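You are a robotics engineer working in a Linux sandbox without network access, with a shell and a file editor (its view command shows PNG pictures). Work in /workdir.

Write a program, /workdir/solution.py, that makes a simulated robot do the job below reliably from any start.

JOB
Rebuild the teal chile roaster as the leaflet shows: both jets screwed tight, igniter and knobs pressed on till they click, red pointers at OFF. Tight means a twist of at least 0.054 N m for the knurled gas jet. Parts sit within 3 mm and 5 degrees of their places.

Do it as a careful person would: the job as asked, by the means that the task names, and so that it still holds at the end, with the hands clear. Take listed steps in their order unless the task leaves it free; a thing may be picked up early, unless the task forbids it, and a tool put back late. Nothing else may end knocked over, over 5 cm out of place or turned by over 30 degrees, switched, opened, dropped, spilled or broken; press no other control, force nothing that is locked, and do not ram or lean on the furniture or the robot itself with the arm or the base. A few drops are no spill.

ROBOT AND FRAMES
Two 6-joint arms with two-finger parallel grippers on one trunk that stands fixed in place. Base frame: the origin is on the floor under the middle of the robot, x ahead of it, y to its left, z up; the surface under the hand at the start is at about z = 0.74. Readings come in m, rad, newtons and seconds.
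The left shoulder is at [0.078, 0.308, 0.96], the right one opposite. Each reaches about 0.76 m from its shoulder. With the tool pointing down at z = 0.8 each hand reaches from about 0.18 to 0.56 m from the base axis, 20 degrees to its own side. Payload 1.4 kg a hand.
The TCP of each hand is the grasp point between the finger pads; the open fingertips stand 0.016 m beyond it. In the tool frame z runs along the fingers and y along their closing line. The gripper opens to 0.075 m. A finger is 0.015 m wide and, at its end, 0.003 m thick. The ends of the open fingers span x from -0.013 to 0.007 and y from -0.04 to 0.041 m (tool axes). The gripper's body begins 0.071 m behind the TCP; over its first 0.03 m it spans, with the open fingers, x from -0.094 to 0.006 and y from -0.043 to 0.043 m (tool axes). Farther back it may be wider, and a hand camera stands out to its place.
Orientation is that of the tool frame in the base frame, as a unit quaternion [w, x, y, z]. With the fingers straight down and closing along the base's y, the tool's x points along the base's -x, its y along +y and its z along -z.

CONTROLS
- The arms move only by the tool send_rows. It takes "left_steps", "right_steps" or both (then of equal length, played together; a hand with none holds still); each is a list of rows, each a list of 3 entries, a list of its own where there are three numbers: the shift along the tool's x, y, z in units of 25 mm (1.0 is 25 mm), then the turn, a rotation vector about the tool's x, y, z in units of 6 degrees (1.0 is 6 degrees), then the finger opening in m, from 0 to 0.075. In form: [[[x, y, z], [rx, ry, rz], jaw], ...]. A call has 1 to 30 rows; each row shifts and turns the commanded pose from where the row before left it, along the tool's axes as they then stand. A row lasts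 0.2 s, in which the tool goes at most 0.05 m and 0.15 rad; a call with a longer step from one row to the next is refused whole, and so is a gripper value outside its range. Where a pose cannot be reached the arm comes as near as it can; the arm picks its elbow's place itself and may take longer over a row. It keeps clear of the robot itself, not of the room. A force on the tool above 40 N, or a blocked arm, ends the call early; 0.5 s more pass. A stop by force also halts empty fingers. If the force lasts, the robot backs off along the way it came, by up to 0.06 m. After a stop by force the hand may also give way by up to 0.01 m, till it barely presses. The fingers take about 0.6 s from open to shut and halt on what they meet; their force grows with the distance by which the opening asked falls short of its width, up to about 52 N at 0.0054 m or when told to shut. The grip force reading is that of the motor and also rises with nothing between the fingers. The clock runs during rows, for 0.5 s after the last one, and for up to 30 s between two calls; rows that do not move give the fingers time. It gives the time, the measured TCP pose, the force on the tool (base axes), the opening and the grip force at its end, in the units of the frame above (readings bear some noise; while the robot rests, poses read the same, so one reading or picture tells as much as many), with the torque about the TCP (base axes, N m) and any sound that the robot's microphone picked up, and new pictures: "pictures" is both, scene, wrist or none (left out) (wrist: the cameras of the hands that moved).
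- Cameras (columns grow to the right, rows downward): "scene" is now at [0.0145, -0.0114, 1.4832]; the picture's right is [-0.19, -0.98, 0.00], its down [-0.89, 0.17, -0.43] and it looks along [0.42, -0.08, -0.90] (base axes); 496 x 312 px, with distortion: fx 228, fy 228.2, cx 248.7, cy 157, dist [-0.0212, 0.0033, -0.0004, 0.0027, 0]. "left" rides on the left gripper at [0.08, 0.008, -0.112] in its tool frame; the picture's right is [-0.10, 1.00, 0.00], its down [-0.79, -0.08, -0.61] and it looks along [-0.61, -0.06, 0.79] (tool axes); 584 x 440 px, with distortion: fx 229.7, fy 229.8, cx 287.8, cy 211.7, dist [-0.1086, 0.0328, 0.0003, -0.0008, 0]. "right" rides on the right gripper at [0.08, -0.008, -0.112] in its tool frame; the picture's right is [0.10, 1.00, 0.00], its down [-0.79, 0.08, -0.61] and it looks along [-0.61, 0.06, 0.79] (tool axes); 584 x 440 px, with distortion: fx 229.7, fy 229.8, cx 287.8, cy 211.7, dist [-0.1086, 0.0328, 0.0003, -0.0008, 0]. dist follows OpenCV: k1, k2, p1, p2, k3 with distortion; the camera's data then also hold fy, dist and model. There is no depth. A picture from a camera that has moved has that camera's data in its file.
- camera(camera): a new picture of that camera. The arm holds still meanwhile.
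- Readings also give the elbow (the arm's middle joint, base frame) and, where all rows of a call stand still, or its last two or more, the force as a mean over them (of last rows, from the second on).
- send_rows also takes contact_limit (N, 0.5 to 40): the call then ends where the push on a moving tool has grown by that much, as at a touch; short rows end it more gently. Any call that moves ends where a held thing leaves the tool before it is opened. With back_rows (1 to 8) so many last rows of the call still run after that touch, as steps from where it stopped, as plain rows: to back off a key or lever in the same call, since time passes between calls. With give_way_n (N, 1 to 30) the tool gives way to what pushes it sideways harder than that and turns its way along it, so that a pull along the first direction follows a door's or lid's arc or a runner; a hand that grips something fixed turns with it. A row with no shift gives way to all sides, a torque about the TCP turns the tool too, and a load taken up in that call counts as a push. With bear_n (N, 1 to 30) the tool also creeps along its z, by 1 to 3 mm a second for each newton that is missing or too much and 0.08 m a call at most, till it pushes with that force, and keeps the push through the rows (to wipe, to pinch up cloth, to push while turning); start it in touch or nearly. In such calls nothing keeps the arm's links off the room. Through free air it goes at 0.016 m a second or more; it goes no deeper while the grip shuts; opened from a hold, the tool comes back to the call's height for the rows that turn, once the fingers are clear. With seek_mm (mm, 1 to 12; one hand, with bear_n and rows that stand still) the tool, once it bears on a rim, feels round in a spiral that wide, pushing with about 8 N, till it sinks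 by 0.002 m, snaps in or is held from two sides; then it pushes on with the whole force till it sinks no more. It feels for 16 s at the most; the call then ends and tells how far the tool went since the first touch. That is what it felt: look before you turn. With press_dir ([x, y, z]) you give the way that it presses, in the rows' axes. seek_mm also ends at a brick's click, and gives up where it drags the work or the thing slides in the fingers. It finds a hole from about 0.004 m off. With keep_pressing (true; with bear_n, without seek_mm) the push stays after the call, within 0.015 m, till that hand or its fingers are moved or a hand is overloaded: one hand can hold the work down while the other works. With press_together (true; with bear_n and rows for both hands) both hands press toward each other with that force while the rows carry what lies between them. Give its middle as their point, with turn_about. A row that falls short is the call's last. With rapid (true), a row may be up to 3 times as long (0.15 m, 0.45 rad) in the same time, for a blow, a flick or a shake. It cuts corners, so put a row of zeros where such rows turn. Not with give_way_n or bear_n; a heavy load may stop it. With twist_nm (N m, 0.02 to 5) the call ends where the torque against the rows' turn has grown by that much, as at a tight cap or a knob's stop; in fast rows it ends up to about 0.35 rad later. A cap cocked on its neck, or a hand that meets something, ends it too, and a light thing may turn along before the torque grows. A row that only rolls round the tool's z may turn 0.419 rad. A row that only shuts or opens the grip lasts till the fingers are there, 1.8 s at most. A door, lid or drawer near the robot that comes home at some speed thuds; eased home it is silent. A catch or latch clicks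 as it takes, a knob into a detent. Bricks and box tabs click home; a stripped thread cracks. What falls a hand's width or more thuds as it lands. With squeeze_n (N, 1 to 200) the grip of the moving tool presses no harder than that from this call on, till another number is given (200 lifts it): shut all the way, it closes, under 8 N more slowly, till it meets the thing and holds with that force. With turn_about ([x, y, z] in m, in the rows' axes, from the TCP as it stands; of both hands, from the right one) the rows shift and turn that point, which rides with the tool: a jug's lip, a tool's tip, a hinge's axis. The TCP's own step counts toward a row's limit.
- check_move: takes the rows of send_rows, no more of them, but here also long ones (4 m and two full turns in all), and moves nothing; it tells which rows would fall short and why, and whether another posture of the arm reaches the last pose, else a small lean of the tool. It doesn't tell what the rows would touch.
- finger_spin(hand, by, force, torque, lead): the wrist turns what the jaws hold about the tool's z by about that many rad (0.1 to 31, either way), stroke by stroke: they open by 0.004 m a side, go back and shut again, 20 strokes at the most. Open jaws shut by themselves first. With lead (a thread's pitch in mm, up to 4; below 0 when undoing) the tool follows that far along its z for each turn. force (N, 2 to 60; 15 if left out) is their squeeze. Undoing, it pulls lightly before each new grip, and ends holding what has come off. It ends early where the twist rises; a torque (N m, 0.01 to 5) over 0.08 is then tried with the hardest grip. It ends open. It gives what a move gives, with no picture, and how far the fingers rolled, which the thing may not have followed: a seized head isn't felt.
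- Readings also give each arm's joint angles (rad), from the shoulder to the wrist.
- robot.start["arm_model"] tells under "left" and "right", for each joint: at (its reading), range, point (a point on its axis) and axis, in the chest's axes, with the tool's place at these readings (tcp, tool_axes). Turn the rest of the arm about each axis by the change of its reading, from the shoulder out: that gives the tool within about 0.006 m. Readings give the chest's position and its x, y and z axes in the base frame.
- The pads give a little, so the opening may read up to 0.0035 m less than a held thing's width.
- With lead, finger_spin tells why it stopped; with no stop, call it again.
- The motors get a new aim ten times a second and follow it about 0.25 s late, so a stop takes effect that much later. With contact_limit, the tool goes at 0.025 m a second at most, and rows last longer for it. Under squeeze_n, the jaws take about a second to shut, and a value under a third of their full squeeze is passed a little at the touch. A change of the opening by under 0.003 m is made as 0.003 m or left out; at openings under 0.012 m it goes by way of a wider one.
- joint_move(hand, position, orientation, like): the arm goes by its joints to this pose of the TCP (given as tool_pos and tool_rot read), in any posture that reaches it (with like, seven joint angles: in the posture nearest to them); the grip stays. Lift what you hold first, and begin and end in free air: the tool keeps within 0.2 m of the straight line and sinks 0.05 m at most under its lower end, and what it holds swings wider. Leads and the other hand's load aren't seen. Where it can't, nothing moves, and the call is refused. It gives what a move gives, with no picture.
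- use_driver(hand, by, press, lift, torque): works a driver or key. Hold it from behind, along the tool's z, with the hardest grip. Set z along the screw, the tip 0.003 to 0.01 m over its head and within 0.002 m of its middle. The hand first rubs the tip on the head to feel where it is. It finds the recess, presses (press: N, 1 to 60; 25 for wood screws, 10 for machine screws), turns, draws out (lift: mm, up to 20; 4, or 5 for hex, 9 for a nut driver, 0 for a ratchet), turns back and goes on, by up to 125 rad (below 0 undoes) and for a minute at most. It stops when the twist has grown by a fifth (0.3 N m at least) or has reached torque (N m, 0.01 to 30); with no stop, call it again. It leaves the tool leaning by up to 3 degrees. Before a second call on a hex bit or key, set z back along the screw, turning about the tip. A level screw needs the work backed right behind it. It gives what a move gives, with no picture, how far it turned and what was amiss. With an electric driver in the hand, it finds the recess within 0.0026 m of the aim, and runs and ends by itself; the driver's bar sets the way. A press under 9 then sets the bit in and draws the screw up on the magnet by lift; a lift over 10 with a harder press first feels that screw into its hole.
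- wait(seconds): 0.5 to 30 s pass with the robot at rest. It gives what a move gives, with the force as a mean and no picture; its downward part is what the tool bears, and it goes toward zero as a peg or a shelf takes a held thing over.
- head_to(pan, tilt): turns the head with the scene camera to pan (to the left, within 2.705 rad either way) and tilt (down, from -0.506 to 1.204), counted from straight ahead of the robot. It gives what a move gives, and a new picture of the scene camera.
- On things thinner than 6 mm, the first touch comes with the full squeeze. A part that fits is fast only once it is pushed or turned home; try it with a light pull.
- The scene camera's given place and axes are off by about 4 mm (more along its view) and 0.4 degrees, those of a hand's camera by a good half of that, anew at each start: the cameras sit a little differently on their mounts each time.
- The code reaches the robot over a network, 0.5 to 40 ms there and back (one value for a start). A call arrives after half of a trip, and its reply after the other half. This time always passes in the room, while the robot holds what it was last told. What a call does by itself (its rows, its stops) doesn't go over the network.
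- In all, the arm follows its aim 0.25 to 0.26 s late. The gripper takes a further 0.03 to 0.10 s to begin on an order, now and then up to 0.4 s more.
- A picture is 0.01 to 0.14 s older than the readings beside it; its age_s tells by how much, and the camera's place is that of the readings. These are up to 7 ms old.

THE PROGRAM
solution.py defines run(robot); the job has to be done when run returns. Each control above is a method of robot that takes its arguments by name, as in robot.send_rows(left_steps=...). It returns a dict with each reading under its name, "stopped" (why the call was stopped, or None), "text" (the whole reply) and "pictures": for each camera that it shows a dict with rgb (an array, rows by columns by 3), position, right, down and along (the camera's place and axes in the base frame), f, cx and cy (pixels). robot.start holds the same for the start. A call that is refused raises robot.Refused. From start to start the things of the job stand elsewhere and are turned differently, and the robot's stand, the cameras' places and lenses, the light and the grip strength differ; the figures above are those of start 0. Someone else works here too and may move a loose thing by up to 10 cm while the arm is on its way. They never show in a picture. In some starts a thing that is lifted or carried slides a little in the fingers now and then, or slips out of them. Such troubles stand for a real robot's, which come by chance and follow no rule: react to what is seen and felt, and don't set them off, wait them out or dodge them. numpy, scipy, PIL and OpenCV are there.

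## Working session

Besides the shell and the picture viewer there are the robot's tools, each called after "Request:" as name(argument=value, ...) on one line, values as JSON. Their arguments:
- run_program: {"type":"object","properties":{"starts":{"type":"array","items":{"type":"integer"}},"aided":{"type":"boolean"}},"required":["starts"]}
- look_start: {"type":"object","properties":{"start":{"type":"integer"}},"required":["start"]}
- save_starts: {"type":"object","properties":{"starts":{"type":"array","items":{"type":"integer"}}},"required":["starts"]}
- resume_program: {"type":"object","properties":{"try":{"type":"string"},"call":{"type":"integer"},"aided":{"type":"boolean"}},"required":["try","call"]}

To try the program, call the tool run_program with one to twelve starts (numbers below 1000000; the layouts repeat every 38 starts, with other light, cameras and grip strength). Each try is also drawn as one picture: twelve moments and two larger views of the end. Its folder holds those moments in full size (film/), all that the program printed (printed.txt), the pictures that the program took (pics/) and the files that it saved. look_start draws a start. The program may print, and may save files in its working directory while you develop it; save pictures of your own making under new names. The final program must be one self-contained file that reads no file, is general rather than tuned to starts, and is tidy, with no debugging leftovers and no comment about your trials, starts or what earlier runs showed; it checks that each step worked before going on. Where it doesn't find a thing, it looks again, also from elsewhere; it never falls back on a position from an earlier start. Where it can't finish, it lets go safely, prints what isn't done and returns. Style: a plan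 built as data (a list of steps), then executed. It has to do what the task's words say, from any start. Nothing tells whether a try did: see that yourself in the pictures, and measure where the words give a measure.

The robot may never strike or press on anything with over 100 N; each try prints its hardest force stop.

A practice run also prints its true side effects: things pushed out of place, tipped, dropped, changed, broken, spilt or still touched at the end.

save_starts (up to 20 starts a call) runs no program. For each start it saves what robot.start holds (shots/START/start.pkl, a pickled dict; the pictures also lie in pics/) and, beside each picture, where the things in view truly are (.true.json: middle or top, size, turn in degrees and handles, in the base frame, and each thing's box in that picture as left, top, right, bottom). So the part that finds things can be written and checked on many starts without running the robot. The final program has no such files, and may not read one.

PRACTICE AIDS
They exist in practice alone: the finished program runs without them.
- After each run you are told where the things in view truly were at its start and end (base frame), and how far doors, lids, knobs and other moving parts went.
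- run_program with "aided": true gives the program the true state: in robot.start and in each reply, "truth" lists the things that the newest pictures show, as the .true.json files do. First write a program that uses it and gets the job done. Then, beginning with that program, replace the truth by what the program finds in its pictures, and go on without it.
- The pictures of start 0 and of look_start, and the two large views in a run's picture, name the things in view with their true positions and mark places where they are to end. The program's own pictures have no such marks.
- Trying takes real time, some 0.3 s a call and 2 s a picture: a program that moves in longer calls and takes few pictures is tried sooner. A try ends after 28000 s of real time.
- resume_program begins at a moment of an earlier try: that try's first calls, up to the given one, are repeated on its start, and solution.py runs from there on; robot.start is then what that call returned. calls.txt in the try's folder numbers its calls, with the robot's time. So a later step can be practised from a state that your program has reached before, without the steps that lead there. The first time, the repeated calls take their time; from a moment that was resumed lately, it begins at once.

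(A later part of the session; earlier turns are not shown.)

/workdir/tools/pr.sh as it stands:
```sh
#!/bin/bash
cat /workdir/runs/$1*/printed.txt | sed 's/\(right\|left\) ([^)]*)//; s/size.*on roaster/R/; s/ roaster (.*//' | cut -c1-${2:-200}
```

View /workdir/v/a.png

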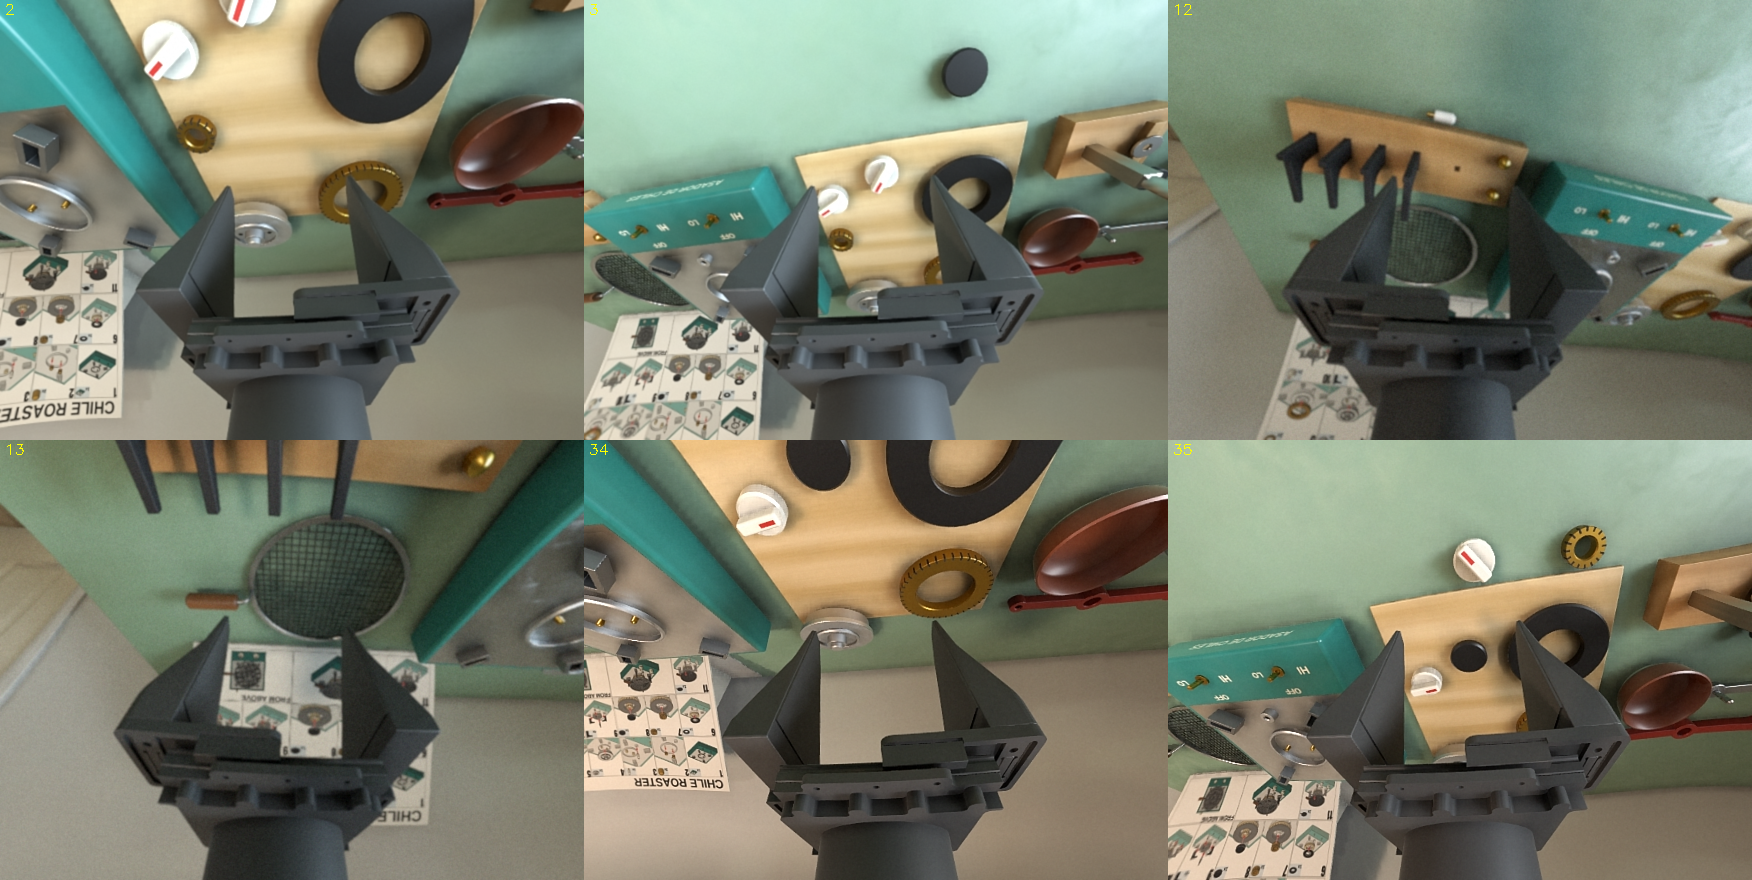

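```bash
cd /workdir; ls runs/031_start2 runs/032_start1; for r in 016 017 018 019 020 021 022 023 024 025 026 027 028 029 030 031; do echo "== $r $(wc -l < runs/${r}_start2/printed.txt) $(head -c 150 runs/${r}_start2/printed.txt | head -1)"; done; tools/pr.sh 031 170 | tail -40
```

```text
runs/031_start2:
calls.txt
film
film.png
log.pkl
notes.pkl
pics
printed.txt
solution.py

runs/032_start1:
calls.txt
film
film.png
log.pkl
notes.pkl
pics
printed.txt
solution.py
truth.pkl
== 016 21 #158 t243 eased right (357.6 20.9 825.2 | yaw 95.8 tilt 0.5) err (-0.8 -1.3 5.2 | -0.4 0.2 0.2) F [2.1 1.2 1.1] Fk [-3.5 -3.8 -1.2] Tz 0.03 w 13.4 g 1
== 017 79 #159 t244 eased right (358.0 21.2 824.1 | yaw -162.9 tilt 0.1) err (0.2 -0.5 2.1 | -0.1 -0.1 0.2) F [ 0.2 -0.1  0.7] Fk [-1.4 -1.4 -1. ] Tz 0.01 w 23.
== 018 47 #196 t328 back right (355.2 19.9 818.6 | yaw -58.6 tilt 0.1) err (-0.4 -1.6 -0.9 | 0.1 -0.1 -0.6) F [-3.1 -6.  -0.6] Fk [4.1 5.5 1.1] Tz 0.01 w 23.0 g
== 019 41 #202 t340 spin 980 Tz 0.07 lag 9.6 w 13.4 (1.1 1.1 -1.7 | -0.5 -0.2 0.8)
== 020 20 #248 t422 75 0 1.5 (3, 0) z0 9.3 [ 4.4 -0.7  9.2] [ 4.2 -2.6  9.1] [ 3.  -6.1  9.3]
== 021 26 #275 t464 spin 200 Tz 0.08 lag 0.9 w 13.2 (1.8 -0.9 -2.7 | -0.7 -0.6 0.2)
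== 022 60 #276 t462 feel sq 30 cmd 25 turned 22.4 lag 1.9 Tz 0.04 [-0.2  0.3 -0.1] w 14.0
== 023 2 #388 t662 roaster (349.7 -0.8 799.8 | yaw -4.2 tilt 0.2) score 0.66 n 366 (-1.8 0.8 -0.2 | -0.0 0.2 -0.2)
== 024 57 #394 t673 at left (644.0 223.3 789.9 | yaw -7.5 tilt 28.2) err (0.1 0.5 0.9 | 0.1 -0.2 0.1) F [-2.5 -0.1  0.5] Fk [15.4 -1.8  1.3] Tz 0.0 w 50.1 g 0.1
== 025 45 #530 t870 at left (517.7 185.0 764.1 | yaw -17.0 tilt 1.7) err (-13.8 2.0 -2.9 | 0.3 1.7 0.1) F [ 6.4 -1.1  1.8] Fk [-20.5   4.4  -2.5] Tz -0.04 w 55.
== 026 63 #524 t860 0.5444224589617602
== 027 13 chile roaster [0.329, 0.0, 0.779] 0
== 028 37 #674 t1073 push 5 left (371.9 195.0 850.1 | yaw -175.9 tilt 0.7) err (153.6 131.7 13.8 | 0.9 0.2 39.6) F [-1.2  0.3  0.6] Fk [-176.  -103.2  -32.2] Tz
== 029 68 #530 t871 at left (445.2 187.3 778.0 | yaw 108.9 tilt 0.2) err (-1.2 -0.3 -0.0 | 0.2 -0.1 0.2) F [ 0.4  1.1 -0.8] Fk [ 3.2 -0.4  0. ] Tz 0.02 w 32.2 g
== 030 83 #531 t874 at right (451.7 -275.6 811.4 | yaw 155.5 tilt 0.2) err (-0.3 -1.3 -0.6 | -0.2 0.0 0.0) F [-2.3 -0.3 -0.3] Fk [0.6 0.2 0.2] Tz 0.02 w 24.6 g 
== 031 29 #531 t873 0.5570481610737454 0.5230911457868472
#531 t873 0.5570481610737454 0.5230911457868472
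#538 t888 at  err (0.1 0.2 -0.0 | 0.0 -0.1 0.0) F [-0.4  0.4 -0.5] Fk [ 1.4 -0.4  0. ] Tz 0.01 w 44.5 g 0.1
#539 t889 gripped  err (0.6 -0.4 0.7 | -0.0 -0.2 -0.2) F [ 5.8 -1.6 -0.8] Fk [ 1.  -0.3 -0.1] Tz -0.02 w 19.3 g 56.2
#540 t889    truth roasting screen [ 622. -300.  758.] yaw -90.0 tilt 0 z [0.74, 0.776] R [ 290.2 -278.8  -42. ]
#543 t894 lifted  err (-8.5 -4.2 -11.9 | -1.5 2.2 -0.0) F [ 1.  -0.5 -2.1] Fk [ 1.  -0.2  0.4] Tz 0.02 w 19.0 g 55.8
#544 t894    truth roasting screen [ 613. -305.  780.] yaw -91.0 tilt 5 z [0.749, 0.811] R [ 281.6 -284.4  -20. ]
#547 t900 settled  err (0.1 0.1 -0.3 | 0.0 0.0 -0.1) F [-2.2 -0.2 -2.7] Fk [-0.  -0.   0.1] Tz 0.02 w 19.0 g 56.6
#548 t900    truth roasting screen [ 622. -300.  794.] yaw -91.0 tilt 2 z [0.77, 0.818] R [ 290.2 -278.8   -6. ]
#551 t913    truth roasting screen [ 622. -300.  794.] yaw -91.0 tilt 2 z [0.77, 0.818] R [ 290.2 -278.8   -6. ]
#556 t919    truth roasting screen [ 626. -300.  758.] yaw -91.0 tilt 0 z [0.74, 0.776] R [ 294.2 -278.6  -42. ]
#556 t919 50 0.6091861476386782
#560 t930 50 60 tip [640.9 -60.   61. ] cam corner 61.35871665872071 (0.9 0.0 1.0 | 0.2 -0.3 -0.1) [1.8, 0.7, 0.4]
#561 t933 50 45 tip [641.4 -59.7  48.6] cam corner 49.64517331802085 (1.4 0.3 3.6 | 0.1 -0.0 -0.1) [-0.3, 0.0, 0.3]
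#562 t935 50 30 tip [641.9 -61.   33.5] cam corner 33.92722315594119 (1.8 -0.9 3.4 | -0.1 -0.3 -0.2) [1.0, 0.0, 1.3]
#563 t937 50 20 tip [640.8 -60.6  22.3] cam corner 22.68862748550498 (0.8 -0.5 2.2 | 0.0 -0.3 -0.1) [-1.5, -0.3, 0.3]
#564 t939 50 10 tip [641.4 -61.4  12.5] cam corner 13.481875432696938 (1.4 -1.4 2.5 | 0.2 0.0 -0.2) [2.2, 0.6, -1.7]
#565 t941 50 0 tip [641.2 -59.7   4. ] cam corner 4.336726773246141 (1.2 0.2 3.9 | 0.2 -0.2 0.1) [-10.1, -4.0, 3.2]
#566 t943 50 -10 tip [644.9 -59.5   3.7] cam corner 2.4688385269256514 (4.7 0.5 13.5 | 0.4 -0.8 -0.1) [-3.1, -1.6, 3.6]
#567 t945 50 -20 tip [649.4 -58.5   3.2] cam corner -0.7502319763204923 (9.1 1.4 22.8 | 0.8 -1.8 -0.2) [-3.9, -2.1, 6.9]
#569 t947 62 0.9648434525738605
#573 t956 62 60 tip [641.1 -60.3  63.6] cam corner 32.60513189151777 (1.0 -0.3 3.5 | 0.1 -0.4 -0.2) [-6.5, -3.4, 2.1]
#574 t958 62 45 tip [640.9 -60.4  47.6] cam corner 16.6306106161677 (0.8 -0.4 2.5 | 0.1 -0.4 -0.1) [-0.9, 0.0, 1.4]
#575 t960 62 30 tip [640.9 -59.6  34.1] cam corner 2.9690528914462675 (0.8 0.4 3.9 | 0.2 -0.4 0.0) [1.7, 0.5, 0.3]
#576 t962 62 20 tip [640.1 -60.2  22.5] cam corner -7.829541611694822 (0.1 -0.2 2.4 | 0.1 -0.1 -0.0) [1.2, 0.1, 0.4]
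#577 t964 62 10 tip [645.2 -59.1  24.3] cam corner -8.321321710478173 (5.0 0.9 14.1 | 0.3 -1.0 -0.2) [-0.7, -0.8, 4.8]
#579 t966 74 0.6851651990848903
#583 t975 74 60 tip [640.7 -60.6  62.4] cam corner 2.5055446189034 (0.7 -0.6 2.4 | 0.0 -0.1 0.1) [-2.0, -1.1, 0.2]
#584 t977 74 45 tip [644.3 -59.4  58.9] cam corner -3.786347229653529 (4.2 0.6 13.6 | 0.4 -1.2 -0.1) [-2.3, -0.5, 3.0]
#585 t979 74 30 tip [649.5 -57.4  63.2] cam corner -3.7374088640048058 (9.3 2.6 32.3 | 1.0 -2.9 -0.1) [-3.5, -1.5, 8.6]
```

```bash
cd /workdir; grep -l "spin" runs/*/printed.txt; for f in $(grep -l "Tz.*lag" runs/*/printed.txt | tail -2); do echo $f; grep -h "lag\|truth" $f | cut -c1-150 | tail -32; done
```

```text
runs/015_start2/printed.txt
runs/016_start2/printed.txt
runs/019_start2/printed.txt
runs/021_start2/printed.txt
runs/019_start2/printed.txt
#202 t340 spin 980 Tz 0.07 lag 9.6 w 13.4 (1.1 1.1 -1.7 | -0.5 -0.2 0.8)
#207 t352 spin 1000 Tz 0.04 lag 6.3 w 13.4 (-0.1 1.4 0.2 | 0.2 -0.1 0.5)
#208 t353 spin 1020 Tz 0.07 lag 8.8 w 13.4 (0.6 1.4 0.8 | 0.1 -0.3 0.7)
#209 t354 spin 1040 Tz 0.11 lag 10.3 w 13.2 (1.4 0.8 0.6 | 0.2 -0.3 0.6)
#210 t355 spin 1060 Tz 0.11 lag 8.0 w 13.2 (0.8 1.5 0.2 | -0.1 -0.3 0.7)
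#211 t356 spin 1080 Tz 0.13 lag 20.7 w 13.2 (1.4 1.2 0.0 | 0.1 -0.4 1.4)
#212 t358 spin 1100 Tz 0.23 lag 25.1 w 14.0 (2.6 1.7 0.4 | 0.2 -0.3 1.5)
#215 t360    truth knurled gas jet [353.  21. 808.] yaw -66.0 tilt 0 z [0.8, 0.816] size [0.015, 0.015, 0.016] | on roaster [-0.5 22.6  8. ] roaster (
#222 t373    truth knurled gas jet [ 473. -174.  770.] yaw -89.0 tilt 0 z [0.762, 0.777] size [0.015, 0.015, 0.016] | on roaster [ 132.8 -163.5  -30. 
#229 t384    truth knurled gas jet [ 471. -173.  804.] yaw -92.0 tilt 0 z [0.797, 0.812] size [0.015, 0.015, 0.016] | on roaster [ 130.7 -162.7    4. 
#234 t393    truth knurled gas jet [354. -23. 819.] yaw -67.0 tilt 0 z [0.811, 0.827] size [0.015, 0.015, 0.016] | on roaster [  3.5 -21.2  19. ] roas
#242 t408    truth knurled gas jet [353. -22. 816.] yaw -67.0 tilt 0 z [0.808, 0.824] size [0.015, 0.015, 0.016] | on roaster [  2.5 -20.3  16. ] roas
#244 t409    truth knurled gas jet [352. -23. 818.] yaw -67.0 tilt 0 z [0.811, 0.826] size [0.015, 0.015, 0.016] | on roaster [  1.5 -21.3  18. ] roas
#248 t415    truth knurled gas jet [351. -23. 819.] yaw -67.0 tilt 0 z [0.811, 0.826] size [0.015, 0.015, 0.016] | on roaster [  0.6 -21.4  19. ] roas
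#256 t429    truth knurled gas jet [353. -21. 816.] yaw -67.0 tilt 0 z [0.808, 0.824] size [0.015, 0.015, 0.016] | on roaster [  2.4 -19.3  16. ] roas
#258 t430    truth knurled gas jet [353. -22. 820.] yaw -67.0 tilt 0 z [0.813, 0.828] size [0.015, 0.015, 0.016] | on roaster [  2.5 -20.3  20. ] roas
#263 t438    truth knurled gas jet [351. -22. 818.] yaw -67.0 tilt 0 z [0.81, 0.826] size [0.015, 0.015, 0.016] | on roaster [  0.5 -20.4  18. ] roast
#269 t449    truth knurled gas jet [349. -23. 811.] yaw -67.0 tilt 0 z [0.803, 0.819] size [0.015, 0.015, 0.016] | on roaster [ -1.4 -21.5  11. ] roas
#271 t450    truth knurled gas jet [350. -22. 817.] yaw -67.0 tilt 0 z [0.809, 0.824] size [0.015, 0.015, 0.016] | on roaster [ -0.5 -20.5  17. ] roas
runs/021_start2/printed.txt
#275 t464 spin 200 Tz 0.08 lag 0.9 w 13.2 (1.8 -0.9 -2.7 | -0.7 -0.6 0.2)
#280 t480 spin 400 Tz 0.07 lag 1.0 w 14.0 (2.1 -0.7 -1.4 | -0.3 -0.5 0.0)
#285 t496 spin 600 Tz 0.10 lag 0.7 w 13.2 (2.7 -1.4 -2.2 | -0.5 -0.4 -0.1)
#291 t515 spin 800 Tz 0.12 lag -0.1 w 14.0 (2.3 -0.9 0.3 | -0.3 -0.5 -0.1)
#297 t533 spin 980 Tz 0.09 lag 7.9 w 13.2 (2.4 -0.1 -0.8 | -0.5 -0.7 0.6)
#298 t534 spin 1000 Tz 0.12 lag 2.0 w 13.2 (1.5 -0.4 -1.1 | -0.5 -0.7 0.3)
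#303 t546 spin 1020 Tz 0.11 lag 13.0 w 14.0 (0.4 0.8 -1.1 | 0.3 -0.2 0.8)
#304 t547 spin 1040 Tz 0.11 lag 8.5 w 14.0 (1.7 1.4 -0.7 | 0.3 -0.2 0.5)
#305 t548 spin 1060 Tz 0.01 lag 2.9 w 13.7 (1.8 1.6 -0.7 | 0.2 -0.4 0.2)
#306 t549 spin 1080 Tz 0.08 lag 14.4 w 13.2 (2.4 1.6 -1.1 | 0.2 -0.4 0.9)
#307 t550 spin 1100 Tz 0.13 lag 18.5 w 13.2 (3.2 1.2 -1.3 | 0.4 -0.6 1.0)
```

```bash
cd /workdir; for r in 022 029 030 031; do echo "=== $r"; cat runs/${r}_start2/solution.py | cut -c1-260; done; grep "feel" runs/022_start2/printed.txt | cut -c1-110
```

```text
=== 022
import sys; sys.path.insert(0,'/workdir/tools')
from dv import *
def feel(arm,T,mrads,sq):
    arm.grip(0,squeeze_n=sq); start=arm.pose
    for m in mrads:
        q=arm.angles(T(np.degrees(m/1000)))+arm.bias
        arm.play(q+0.7*DITHER*[1,1,1,1,1,0]); d=twist(arm.pose,start)
        say('feel sq',sq,'cmd',m,'turned %.1f'%(-1000*d[5]),'lag %.1f'%((arm.command-arm.bias-arm.q)[5]*1000),'Tz',arm.reply[arm.side+'_torque'][2],d[:3],'w',arm.width)
def run(robot):
    b=begin(robot,'019*/state269.pkl'); L,R=b.arms; rb=REC[0]
    try:
        name='knurled gas jet'
        P=lambda z,yaw: hand_pose(carry(b.roaster,(0,-22.8,z)),yaw)@at(1,0,-16)
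        R.follow([R.angles(pinch(carry(b.roaster,(0,-22.8,7)),45))+R.bias],20)
        arm=R; mid=45; cur=45; total=0
        for d in (218,218,218,218,218,25,25,0):
            z=max(3.5,6-total/360)
            arm.grip(23); top=mid+109 if d>100 else cur+25
            arm.follow([arm.angles(P(z,y))+arm.bias for y in np.linspace(cur,top,20)],46); cur=top
            arm.settle(P(z,cur),within=1.2,tries=2)
            feel(arm,lambda a:P(z,cur-a),(25,) if d else (10,20,30,45,60,90),30 if d else 200)
            if d: arm.play([arm.angles(P(z,y))+arm.bias for y in np.linspace(cur,cur-d,int(d/7.5)+2)[1:]]); cur-=d; total+=d
            show(arm,'total %d'%total,P(z,cur)); snap(b,R,'tight',name)
        arm.relax(); arm.grip(23)
        R.line(raised(R.pose,30)); mark(b,'jets done')
        name='spark igniter'
        G=pinch((450,-225,766),20); R.jaw=32
        R.travel(raised(G,30)); R.settle(raised(G,30)); snap(b,R,'above',name)
        R.line(G); R.settle(G); show(R,'at',G); snap(b,R,'at',name)
        R.grip(0,squeeze_n=40); R.line(raised(G,40)); show(R,'lifted'); snap(b,R,'lifted',name)
        P=lambda z,d=(0,0): pinch(carry(b.roaster,(SOCKET[0]+d[0],d[1],z+13)),45)
        R.travel(P(14)); R.settle(P(14)); b.sight_roaster(R,snap(b,R,'over',name)); R.settle(P(12)); snap(b,R,'over',name)
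        for d in((0,0),(1.5,-1.5),(2,0),(0,-2),(-2,0),(0,2)):
            R.line(P(12,d)); R.settle(P(12,d),tries=2)
            lower(R,lambda z:P(z,d),(8,4,0)); snap(b,R,'down',name)
            if twist(R.pose,P(0))[2]<7: break
        mark(b,'igniter in')
        T=R.pose
        for f in(3,6,9,12,16,20,25):
            R.follow([R.pushing(T,np.array([0,0,-f]))],12); show(R,f'push {f}',P(0)); snap(b,R,f'push{f}',name)
        R.follow([R.angles(T)+R.bias],15); R.grip(32); R.line(raised(T,30)); snap(b,R,'after',name); mark(b,'igniter done')
    finally: end()
=== 029
import sys; sys.path.insert(0,'/workdir/tools')
from dv import *
def press(b,arm,name):
    T=arm.pose
    for f in(5,9,13,17,21,25,29):
        arm.follow([arm.pushing(T,np.array([0,0,-f]))],15); arm.play([arm.command]*2); show(arm,f'push {f}',T)
        if 'snap' in arm.reply['text'] or 'click' in arm.reply['text'] or f in (29,): snap(b,arm,f'push{f}',name); break
    arm.relax()
def run(robot):
    b=begin(robot,'024*/state524.pkl'); L,R=b.arms; rb=REC[0]
    try:
        name='gas knob'; X=at(445,187,746,25); G=pinch((0,0,16),0,0); arm=L
        xpick(b,L,name,X@G,32,200)
        xput(b,L,name,lambda z,d:b.roaster@at(-139.8+d[0],56+d[1],z,0)@G,24,[(0,0)],depth=0); press(b,L,name); xrelease(b,L,name,30)
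        X=at(398,273,744,17)
        xpick(b,L,name,X@G,32,200)
        P=lambda z,y:b.roaster@at(-139.8,-56,z,y)@G
        arm.travel(P(34,0)); arm.settle(P(34,0),tries=2); b.sight_roaster(arm,snap(b,arm,'over',name))
        for y in(-40,-15,0):
            arm.line(P(22,y)); arm.settle(P(22,y),tries=3); snap(b,arm,'hover',name)
            for z in (14,8,0): arm.play(arm.angles(P(z,y))+arm.bias+0.6*DITHER)
            show(arm,f'down {y}',P(0,y)); snap(b,arm,f'down{y}',name)
        press(b,L,name); xrelease(b,L,name,30)
        name='pan support'; G=pinch((0,0,50),0,0)
        S=lambda a:at(0,0,0,a)@at(101.65,0,0,180)
        X=at(470,-274,746,1)@at(-19.5,0,0)
        xpick(b,R,name,X@G,24,200,up=35)
        xput(b,R,name,lambda z,d:b.roaster@S(225)@at(*d,z)@G,22,[(0,2.5),(2.5,0),(0,1.2),(0,0)]); xrelease(b,R,name,24)
    finally: end()
=== 030
import sys; sys.path.insert(0,'/workdir/tools')
from dv import *
def run(robot):
    b=begin(robot,'024*/state524.pkl'); L,R=b.arms; rb=REC[0]; arm=R
    try:
        name='pan support'; G=pinch((0,0,50),0,0)
        S=lambda a:at(0,0,0,a)@at(101.65,0,0,180)
        X=at(470,-274,746,1)@at(-19.5,0,0)
        xpick(b,R,name,X@G,24,200,up=35)
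        P=lambda z,d:b.roaster@S(225)@at(*d,z)@G
        foot=lambda:(inv(b.roaster@S(225))@arm.pose@inv(G))[:3,3]
        arm.travel(P(32,(0,0))); arm.settle(P(32,(0,0)),tries=2); b.sight_roaster(arm,b.shoot(arm))
        def hover(d):
            arm.line(P(21,d))
            for k in range(5):
                arm.settle(P(21,d),tries=1)
                if k<2: b.sight_roaster(arm,b.shoot(arm))
                say('foot',foot())
                if k>0 and norm(foot()[:2]-d)<0.4: break
        for d in((0,0),(0,1),(1.5,0),(0,-1.5)):
            hover(d)
            for z in(17,13,9,4,-2):
                arm.play(arm.angles(P(z,d))+arm.bias+0.6*DITHER); say('z',z,foot())
            snap(b,arm,'down',name)
            for z in(6,14,22): arm.play(arm.angles(P(z,d))+arm.bias+0.6*DITHER)
        for d in((0,2.5),(2,-2)):
            hover(d)
            arm.follow([arm.angles(P(15,d))+arm.bias])
            arm.take(rb.send_rows(right_steps=[[[0,0,0],[0,0,0],0]]*3,bear_n=6,seek_mm=5)); say('seek',foot()); snap(b,arm,'seek',name)
            resync(arm); say('resync',foot())
            for z in(14,22,30): arm.play(arm.angles(P(z,d))+arm.bias+0.6*DITHER); say('z',z,foot())
    finally: end()
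=== 031
import sys; sys.path.insert(0,'/workdir/tools')
from dv import *
def run(robot):
    b=begin(robot,'024*/state524.pkl'); L,R=b.arms; rb=REC[0]; arm=R
    try:
        name='roasting screen'
        for p,d in(((622,-300,750),260),((622,-390,760),180)):
            keep('view',b.look(R,np.array(p,float),d))
        W=hand_pose((622,-385,766),0,27)@at(0,0,0,90)@at(0,0,-6); say(R.margin(W),R.margin(raised(W,40)))
        xpick(b,R,name,W,45,200)
        arm.settle(raised(W,40),tries=3); show(arm,'settled',raised(W,40)); snap(b,arm,'settled',name)
        arm.play([arm.command]*30);arm.play([arm.command]*30); snap(b,arm,'waited',name)
        arm.line(raised(W,10)); arm.settle(raised(W,3),tries=1); arm.grip(45); arm.bias*=0.3; arm.line(raised(W,60)); snap(b,arm,'back',name)
        # camera against the table
        arm.jaw=20
        for lean in(50,62,74):
            P=lambda z:hand_pose((640,-60,740+z),22,lean)@at(0,0,-16)
            say(lean,R.margin(P(20)))
            arm.travel(P(90)); arm.settle(P(90),tries=2); 
            for z in(60,45,30,20,10,0,-10,-20):
                arm.play(arm.angles(P(z))+arm.bias+0.5*DITHER); T=arm.pose; say(lean,z,'tip',carry(T,(0,0,16))-(0,0,740),'cam corner',carry(T,(95,0,-99))[2]-740,fmtw(twist(T,P(z))),arm.reply['right_wrist_force'])
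                if T[2,3]-P(z)[2,3]>14 or arm.reply['right_wrist_force'][2]>12: break
            snap(b,arm,'cam'); arm.line(P(90))
    finally: end()
#276 t462 feel sq 30 cmd 25 turned 22.4 lag 1.9 Tz 0.04 [-0.2  0.3 -0.1] w 14.0
#283 t481 feel sq 30 cmd 25 turned 28.7 lag 0.0 Tz -0.04 [ 0.4 -0.2 -0. ] w 13.4
#290 t500 feel sq 30 cmd 25 turned 18.4 lag 1.3 Tz 0.03 [-1.7  1.   0.4] w 13.2
#297 t520 feel sq 30 cmd 25 turned 26.2 lag 0.2 Tz 0.04 [ 0.  -0.2 -0. ] w 13.4
#305 t541 feel sq 30 cmd 25 turned 18.5 lag 5.7 Tz 0.05 [-0.4  0.3 -0.1] w 13.700000000000001
#313 t558 feel sq 30 cmd 25 turned 25.3 lag -2.4 Tz -0.06 [-0.  -0.6 -0.5] w 13.2
#320 t567 feel sq 30 cmd 25 turned 27.2 lag -7.1 Tz 0.01 [-0.   0.7  0.2] w 13.2
#327 t577 feel sq 200 cmd 10 turned 8.3 lag -0.7 Tz -0.04 [ 0.3 -0.1  0.1] w 13.2
#328 t579 feel sq 200 cmd 20 turned 19.1 lag -4.3 Tz -0.03 [-0.4  0.2  0. ] w 12.9
#329 t581 feel sq 200 cmd 30 turned 25.4 lag -0.8 Tz -0.05 [-0.1  0.3 -0. ] w 12.9
#330 t583 feel sq 200 cmd 45 turned 38.1 lag -0.6 Tz 0.08 [-0.5  0.8  0.4] w 12.9
#331 t585 feel sq 200 cmd 60 turned 50.8 lag 2.9 Tz 0.09 [-0.2  0.4  0. ] w 12.9
#332 t587 feel sq 200 cmd 90 turned 80.5 lag 4.2 Tz 0.09 [-0.2  0.1  0. ] w 12.9
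```

```bash
cd /workdir; grep "total\|truth knurled" runs/022_start2/printed.txt | sed 's/right ([^)]*)//; s/size.*on roaster/R/' | cut -c1-150; grep -i "heard\|snap\|push" runs/022_start2/printed.txt runs/029_start2/printed.txt | cut -c1-200 | head -20; cat runs/021_start2/solution.py | cut -c1-250; tail -12 runs/021_start2/printed.txt | cut -c1-150
```

```text
#277 t468 total 218  err (2.0 -1.5 -1.1 | -1.0 -0.3 0.3) F [-0.7 -0.7 -0.3] Fk [-6.8 -5.  -0.7] Tz 0.07 w 14.0 g 27.4
#278 t468    truth knurled gas jet [349. -23. 810.] yaw 77.0 tilt 0 z [0.802, 0.818] R [ -1.4 -21.5  10. ] roaster (351.9 -1.6 800.0 | yaw -4.0 tilt 0
#284 t488 total 436  err (0.7 0.5 -1.1 | -0.4 -0.2 -0.1) F [-0.3 -0.7  0.3] Fk [-2.4 -2.6  0.1] Tz 0.07 w 13.2 g 27.0
#285 t488    truth knurled gas jet [349. -23. 810.] yaw -132.0 tilt 0 z [0.802, 0.817] R [ -1.4 -21.5  10. ] roaster (351.9 -1.6 800.0 | yaw -4.0 tilt
#291 t507 total 654  err (0.8 0.7 -3.1 | -0.3 -0.3 0.1) F [2.3 1.8 0.5] Fk [-1.8 -2.1  1.3] Tz 0.09 w 13.2 g 25.6
#292 t507    truth knurled gas jet [349. -23. 809.] yaw 5.0 tilt 0 z [0.801, 0.817] R [ -1.4 -21.5   9. ] roaster (351.9 -1.6 800.0 | yaw -4.0 tilt 0.
#298 t526 total 872  err (0.8 0.7 -1.3 | -0.3 -0.3 0.2) F [ 2.8  2.2 -0.2] Fk [-2.5 -2.5  0.3] Tz 0.02 w 13.2 g 25.2
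#299 t526    truth knurled gas jet [349. -23. 808.] yaw 142.0 tilt 0 z [0.801, 0.816] R [ -1.4 -21.5   8. ] roaster (351.9 -1.6 800.0 | yaw -4.0 tilt 
#306 t548 total 1090  err (0.6 1.5 -2.1 | 0.1 -0.7 1.1) F [ 6.2  5.  -0.6] Fk [2.  0.9 1.5] Tz 0.22 w 14.0 g 31.5
#307 t548    truth knurled gas jet [349. -23. 808.] yaw -67.0 tilt 0 z [0.8, 0.816] R [ -1.4 -21.5   8. ] roaster (351.9 -1.6 800.0 | yaw -4.0 tilt 0.
#314 t559 total 1115  err (1.3 0.5 -0.5 | -0.1 -0.4 1.3) F [ 5.7  5.  -0.3] Fk [-3.9 -2.4 -0.1] Tz 0.24 w 14.0 g 30.7
#315 t559    truth knurled gas jet [349. -23. 808.] yaw -67.0 tilt 0 z [0.8, 0.816] R [ -1.4 -21.5   8. ] roaster (351.9 -1.6 800.0 | yaw -4.0 tilt 0.
#321 t569 total 1140  err (-0.4 1.5 -0.2 | -0.0 -0.0 1.4) F [-1.4 -2.1  1.1] Fk [-4.8 -3.7 -0.4] Tz 0.24 w 14.0 g 30.6
#322 t569    truth knurled gas jet [349. -23. 808.] yaw -67.0 tilt 0 z [0.8, 0.816] R [ -1.4 -21.5   8. ] roaster (351.9 -1.6 800.0 | yaw -4.0 tilt 0.
#332 t587 total 1140  err (0.2 1.2 0.0 | 0.2 -0.3 -4.8) F [ 1.2 -0.1  0.7] Fk [1.7 0.8 0.3] Tz 0.09 w 12.9 g 55.6
#333 t587    truth knurled gas jet [349. -23. 808.] yaw -67.0 tilt 0 z [0.8, 0.816] R [ -1.4 -21.5   8. ] roaster (351.9 -1.6 800.0 | yaw -4.0 tilt 0.
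runs/022_start2/printed.txt:#367 t643 push 3 right (277.0 4.8 832.9 | yaw -92.1 tilt 0.2) err (-0.7 0.0 3.9 | -0.1 -0.1 -0.0) F [0.8 1.6 2.9] Fk [-0.6 -1.  -3.1] Tz 0.02 w 10.6 g 33.2
runs/022_start2/printed.txt:#369 t644 push 6 right (277.2 4.7 832.6 | yaw -87.7 tilt 0.3) err (-0.5 -0.1 3.6 | -0.1 -0.3 -0.2) F [ 0.  -0.7  5.3] Fk [ 0.  -0.3 -5.8] Tz 0.02 w 10.6 g 33.3
runs/022_start2/printed.txt:#371 t645 push 9 right (277.3 4.7 832.3 | yaw -87.6 tilt 0.3) err (-0.4 -0.1 3.3 | -0.1 -0.3 -0.3) F [1.1 0.8 9.3] Fk [-0.1 -0.4 -8.7] Tz -0.01 w 10.6 g 33.2
runs/022_start2/printed.txt:#373 t646 push 12 right (277.2 4.8 832.1 | yaw -87.6 tilt 0.3) err (-0.5 0.0 3.1 | -0.1 -0.3 -0.2) F [-0.4 -0.4 11.1] Fk [ -0.   -0.4 -11.6] Tz 0.04 w 10.6 g 33.1
runs/022_start2/printed.txt:   #375 t647 send_rows: heard: snap
runs/022_start2/printed.txt:#375 t647 push 16 right (277.7 3.9 831.0 | yaw -65.2 tilt 0.4) err (-0.0 -0.9 2.0 | -0.1 -0.4 -0.3) F [ 1.   1.7 14.4] Fk [  2.4   3.3 -14.5] Tz 0.03 w 10.6 g 33.1
runs/022_start2/printed.txt:#377 t648 push 20 right (277.4 4.1 830.6 | yaw -64.8 tilt 0.4) err (-0.3 -0.7 1.6 | -0.1 -0.4 -0.2) F [-0.9 -0.7 17.9] Fk [  2.7   3.4 -18.3] Tz 0.05 w 10.6 g 33.1
runs/022_start2/printed.txt:#379 t650 push 25 right (277.9 3.9 830.0 | yaw -142.0 tilt 0.4) err (0.2 -0.9 1.0 | -0.3 -0.2 -0.3) F [-1.3 -0.5 24.8] Fk [ -0.8  -0.6 -23.8] Tz -0.01 w 10.6 g 32.9
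runs/029_start2/printed.txt:#550 t897 push 5 left (217.5 64.0 835.5 | yaw 138.9 tilt 0.1) err (0.2 0.2 -0.7 | 0.2 -0.2 -0.0) F [-0.6  1.1  3.9] Fk [ 0.2  0.4 -4.6] Tz -0.03 w 10.9 g 56.7
runs/029_start2/printed.txt:#552 t899 push 9 left (217.5 64.2 835.3 | yaw -141.3 tilt 0.2) err (0.2 0.5 -0.9 | 0.3 -0.1 -0.0) F [-0.3  0.8  7.6] Fk [-0.9  1.4 -8.5] Tz 0.02 w 10.9 g 56.0
runs/029_start2/printed.txt:#554 t901 push 13 left (217.9 64.4 835.0 | yaw -154.1 tilt 0.3) err (0.6 0.7 -1.2 | 0.4 -0.1 0.1) F [-1.2  1.6 11. ] Fk [ -1.7   2.  -12.4] Tz -0.02 w 10.9 g 56.4
runs/029_start2/printed.txt:#556 t904 push 17 left (218.1 64.5 834.9 | yaw 166.9 tilt 0.3) err (0.8 0.8 -1.3 | 0.4 -0.2 0.1) F [ 0.1 -0.2 15.7] Fk [ -1.2   1.5 -16.3] Tz 0.01 w 10.9 g 56.5
runs/029_start2/printed.txt:   #557 t905 send_rows: heard: snap
runs/029_start2/printed.txt:#558 t906 push 21 left (217.9 64.7 833.8 | yaw 170.4 tilt 0.5) err (0.7 1.0 -2.4 | 0.6 -0.2 -0.0) F [-1.   1.  18.9] Fk [ -1.4   1.9 -19.6] Tz -0.03 w 10.9 g 55.6
runs/029_start2/printed.txt:#560 t908 push 25 left (218.5 65.2 833.3 | yaw 149.9 tilt 0.6) err (1.2 1.5 -2.9 | 0.7 -0.3 -0.0) F [-1.2  0.8 21.9] Fk [ -1.5   1.8 -23.3] Tz 0.1 w 10.9 g 55.9
runs/029_start2/printed.txt:#562 t910 push 29 left (217.4 64.7 833.0 | yaw 136.4 tilt 0.7) err (0.2 0.9 -3.2 | 0.8 -0.4 -0.2) F [-1.1  1.7 25.7] Fk [ -0.2   2.4 -27.1] Tz 0.02 w 10.9 g 56.1
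runs/029_start2/printed.txt:#612 t983 push 5 left (211.7 -46.9 842.5 | yaw 3.2 tilt 0.4) err (0.6 0.2 -0.7 | 0.2 -0.2 0.0) F [-0.7  0.9  4.2] Fk [-0.4  0.9 -4.9] Tz 0.0 w 10.9 g 55.9
runs/029_start2/printed.txt:#614 t985 push 9 left (211.9 -46.8 842.0 | yaw 57.6 tilt 0.5) err (0.8 0.3 -1.2 | 0.4 -0.2 0.0) F [-0.9  2.2  6.8] Fk [-1.9  3.5 -9.1] Tz -0.01 w 10.9 g 56.0
runs/029_start2/printed.txt:#616 t987 push 13 left (212.3 -46.5 841.5 | yaw 78.2 tilt 0.6) err (1.2 0.6 -1.7 | 0.5 -0.2 0.1) F [-0.3  0.7 10.2] Fk [ -2.5   4.2 -13. ] Tz -0.02 w 10.9 g 56.1
runs/029_start2/printed.txt:#618 t989 push 17 left (212.1 -46.5 840.8 | yaw 39.4 tilt 0.7) err (1.0 0.6 -2.4 | 0.4 -0.5 0.0) F [ 0.6 -1.  14.4] Fk [ -0.2   0.9 -16.2] Tz -0.01 w 10.9 g 55.9
import sys; sys.path.insert(0,'/workdir/tools')
from dv import *
def run(robot):
    b=begin(robot,'019*/state269.pkl'); L,R=b.arms; rb=REC[0]
    try:
        name='knurled gas jet'
        P=lambda z,yaw: pinch(carry(b.roaster,(0,-22.8,z)),yaw)
        R.follow([R.angles(P(7,45))+R.bias],20)
        spin(b,R,P,0); snap(b,R,'tight',name)
        R.line(raised(R.pose,30)); mark(b,'jets done')
        name='spark igniter'
        G=pinch((450,-225,766),20); R.jaw=32
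        R.travel(raised(G,30)); R.settle(raised(G,30)); snap(b,R,'above',name)
        R.line(G); R.settle(G); show(R,'at',G); snap(b,R,'at',name)
        R.grip(0,squeeze_n=40); R.line(raised(G,40)); show(R,'lifted'); snap(b,R,'lifted',name)
        P=lambda z,d=(0,0): pinch(carry(b.roaster,(SOCKET[0]+d[0],d[1],z+13)),45)
        R.travel(P(14)); R.settle(P(14)); b.sight_roaster(R,snap(b,R,'over',name)); R.settle(P(12)); snap(b,R,'over',name)
        for d in((0,0),(1.5,-1.5),(2,0),(0,-2),(-2,0),(0,2)):
            R.line(P(12,d)); R.settle(P(12,d),tries=2)
            lower(R,lambda z:P(z,d),(8,4,0)); snap(b,R,'down',name)
            if twist(R.pose,P(0))[2]<7: break
        mark(b,'igniter in')
        T=R.pose
        for f in(3,6,9,12,16,20,25):
            R.follow([R.pushing(T,np.array([0,0,-f]))],12); show(R,f'push {f}',P(0)); snap(b,R,f'push{f}',name)
        R.follow([R.angles(T)+R.bias],15); R.grip(32); R.line(raised(T,30)); snap(b,R,'after',name); mark(b,'igniter done')
    finally: end()
  File "<frozen runpy>", line 88, in _run_code
  File "solution.py", line 9, in run
    spin(b,R,P,0); snap(b,R,'tight',name)
    ~~~~^^^^^^^^^
  File "/workdir/tools/dv.py", line 126, in spin
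    arm.play([arm.angles(P(z,y))+arm.bias for y in np.linspace(cur,cur-d,int(d/7.5)+2)[1:]]); cur-=d; total+=d
    ~~~~~~~~^^^^^^^^^^^^^^^^^^^^^^^^^^^^^^^^^^^^^^^^^^^^^^^^^^^^^^^^^^^^^^^^^^^^^^^^^^^^^^^^
  File "/workdir/tools/core.py", line 640, in play
    raise Trouble(f"the {self.side} arm stopped: {self.reply['stopped']}")
core.Trouble: the right arm stopped: stopped in row 3 (right hand): the held thing left the tool; the commanded pose is now the measured one
```

```bash
cd /workdir; grep -l "twist_nm" runs/*/solution.py; for f in $(grep -l "twist_nm" runs/*/solution.py); do d=$(dirname $f); grep twist_nm $f | cut -c1-250; grep -i "stopped\|twist" $d/printed.txt | cut -c1-260 | head -12; done; grep -h "spin" runs/015_start2/printed.txt runs/016_start2/printed.txt | cut -c1-330 | head
```

```text
runs/018_start2/solution.py
                R.play([R.angles(P(z,y))+R.bias for y in yaws],twist_nm=0.08); cur=yaws[-1]
   #214 t381 send_rows: stopped in row 22 (right hand): the held thing left the tool; the commanded pose is now the measured one
#218 t385 twist 0 right (365.6 26.2 820.1 | yaw 67.5 tilt 3.2) err (7.4 5.4 0.6 | 1.9 -2.6 0.3) F [ 1.7 -1.9 -0.3] Fk [23.4 22.1  4.7] Tz 0.01 w 0.0 g 0.5
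#221 t389 twist 1 right (365.5 26.1 820.1 | yaw 63.9 tilt 3.4) err (7.3 5.3 0.6 | 2.0 -2.8 -0.4) F [ 2.5 -0.6 -0.5] Fk [27.3 25.5  5.5] Tz 0.04 w 0.0 g 0.3
#224 t392 twist 2 right (365.5 26.1 820.1 | yaw 60.7 tilt 3.6) err (7.3 5.2 0.6 | 2.0 -3.0 -1.3) F [ 0.8 -2.5 -0.7] Fk [31.1 28.9  6.1] Tz 0.0 w 0.0 g 0.2
#227 t395 twist 3 right (365.6 26.1 820.2 | yaw 59.6 tilt 3.5) err (7.3 5.3 0.7 | 1.9 -2.9 -2.1) F [ 2.9 -0.7 -0.4] Fk [26.3 24.3  5.2] Tz 0.02 w 0.0 g 0.1
#230 t398 twist 4 right (365.7 26.0 820.1 | yaw 56.9 tilt 3.4) err (7.4 5.2 0.6 | 1.8 -2.9 -3.4) F [3.6 0.1 0.5] Fk [25.2 23.1  5. ] Tz -0.01 w 0.0 g 0.2
#233 t402 twist 5 right (365.7 26.0 820.2 | yaw 57.4 tilt 3.4) err (7.5 5.1 0.7 | 1.8 -2.9 -4.3) F [4.  0.9 0. ] Fk [24.7 22.6  4.8] Tz -0.01 w 0.0 g 0.0
#236 t405 twist 6 right (365.7 26.0 820.2 | yaw 54.5 tilt 3.4) err (7.4 5.2 0.7 | 1.7 -2.9 -5.2) F [ 3.  -0.6 -0.1] Fk [22.7 20.5  4.4] Tz 0.04 w 0.0 g 0.2
#239 t408 twist 8 right (365.9 25.5 820.3 | yaw 62.2 tilt 3.5) err (7.6 4.7 0.8 | 2.0 -2.9 -7.3) F [ 0.6 -2.4 -0.8] Fk [26.2 24.1  5.1] Tz 0.01 w 0.0 g 0.1
#242 t411 twist 10 right (365.9 25.5 820.4 | yaw 60.1 tilt 3.4) err (7.6 4.6 0.9 | 1.9 -2.9 -9.4) F [ 2.6 -1.  -0.6] Fk [24.6 22.3  4.7] Tz 0.0 w 0.0 g 0.2
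#245 t415 twist 12 right (366.0 25.3 820.3 | yaw 62.9 tilt 3.4) err (7.8 4.5 0.8 | 1.9 -2.8 -11.4) F [ 2.9 -0.6 -0.2] Fk [22.2 20.1  4.3] Tz 0.03 w 0.0 g 0.3
   #158 t268 finger_spin: fingers rolled: 0.279 | strokes: 1 | stopped: the grip shut on nothing
   #160 t270 finger_spin: fingers rolled: 0.0 | strokes: 0 | stopped: the jaws are shut, and hold nothing
   #162 t272 finger_spin: fingers rolled: 0.0 | strokes: 0 | stopped: the jaws are shut, and hold nothing
   #159 t248 finger_spin: fingers rolled: 0.506 | strokes: 1
   #161 t282 finger_spin: fingers rolled: 1.1 | strokes: 4 | stopped: the arm has no room for the strokes
   #163 t320 finger_spin: fingers rolled: 0.035 | strokes: 2 | stopped: the grip shut on nothing
   #165 t322 finger_spin: fingers rolled: 0.0 | strokes: 0 | stopped: the jaws are shut, and hold nothing
   #167 t324 finger_spin: fingers rolled: 0.0 | strokes: 0 | stopped: the jaws are shut, and hold nothing
```

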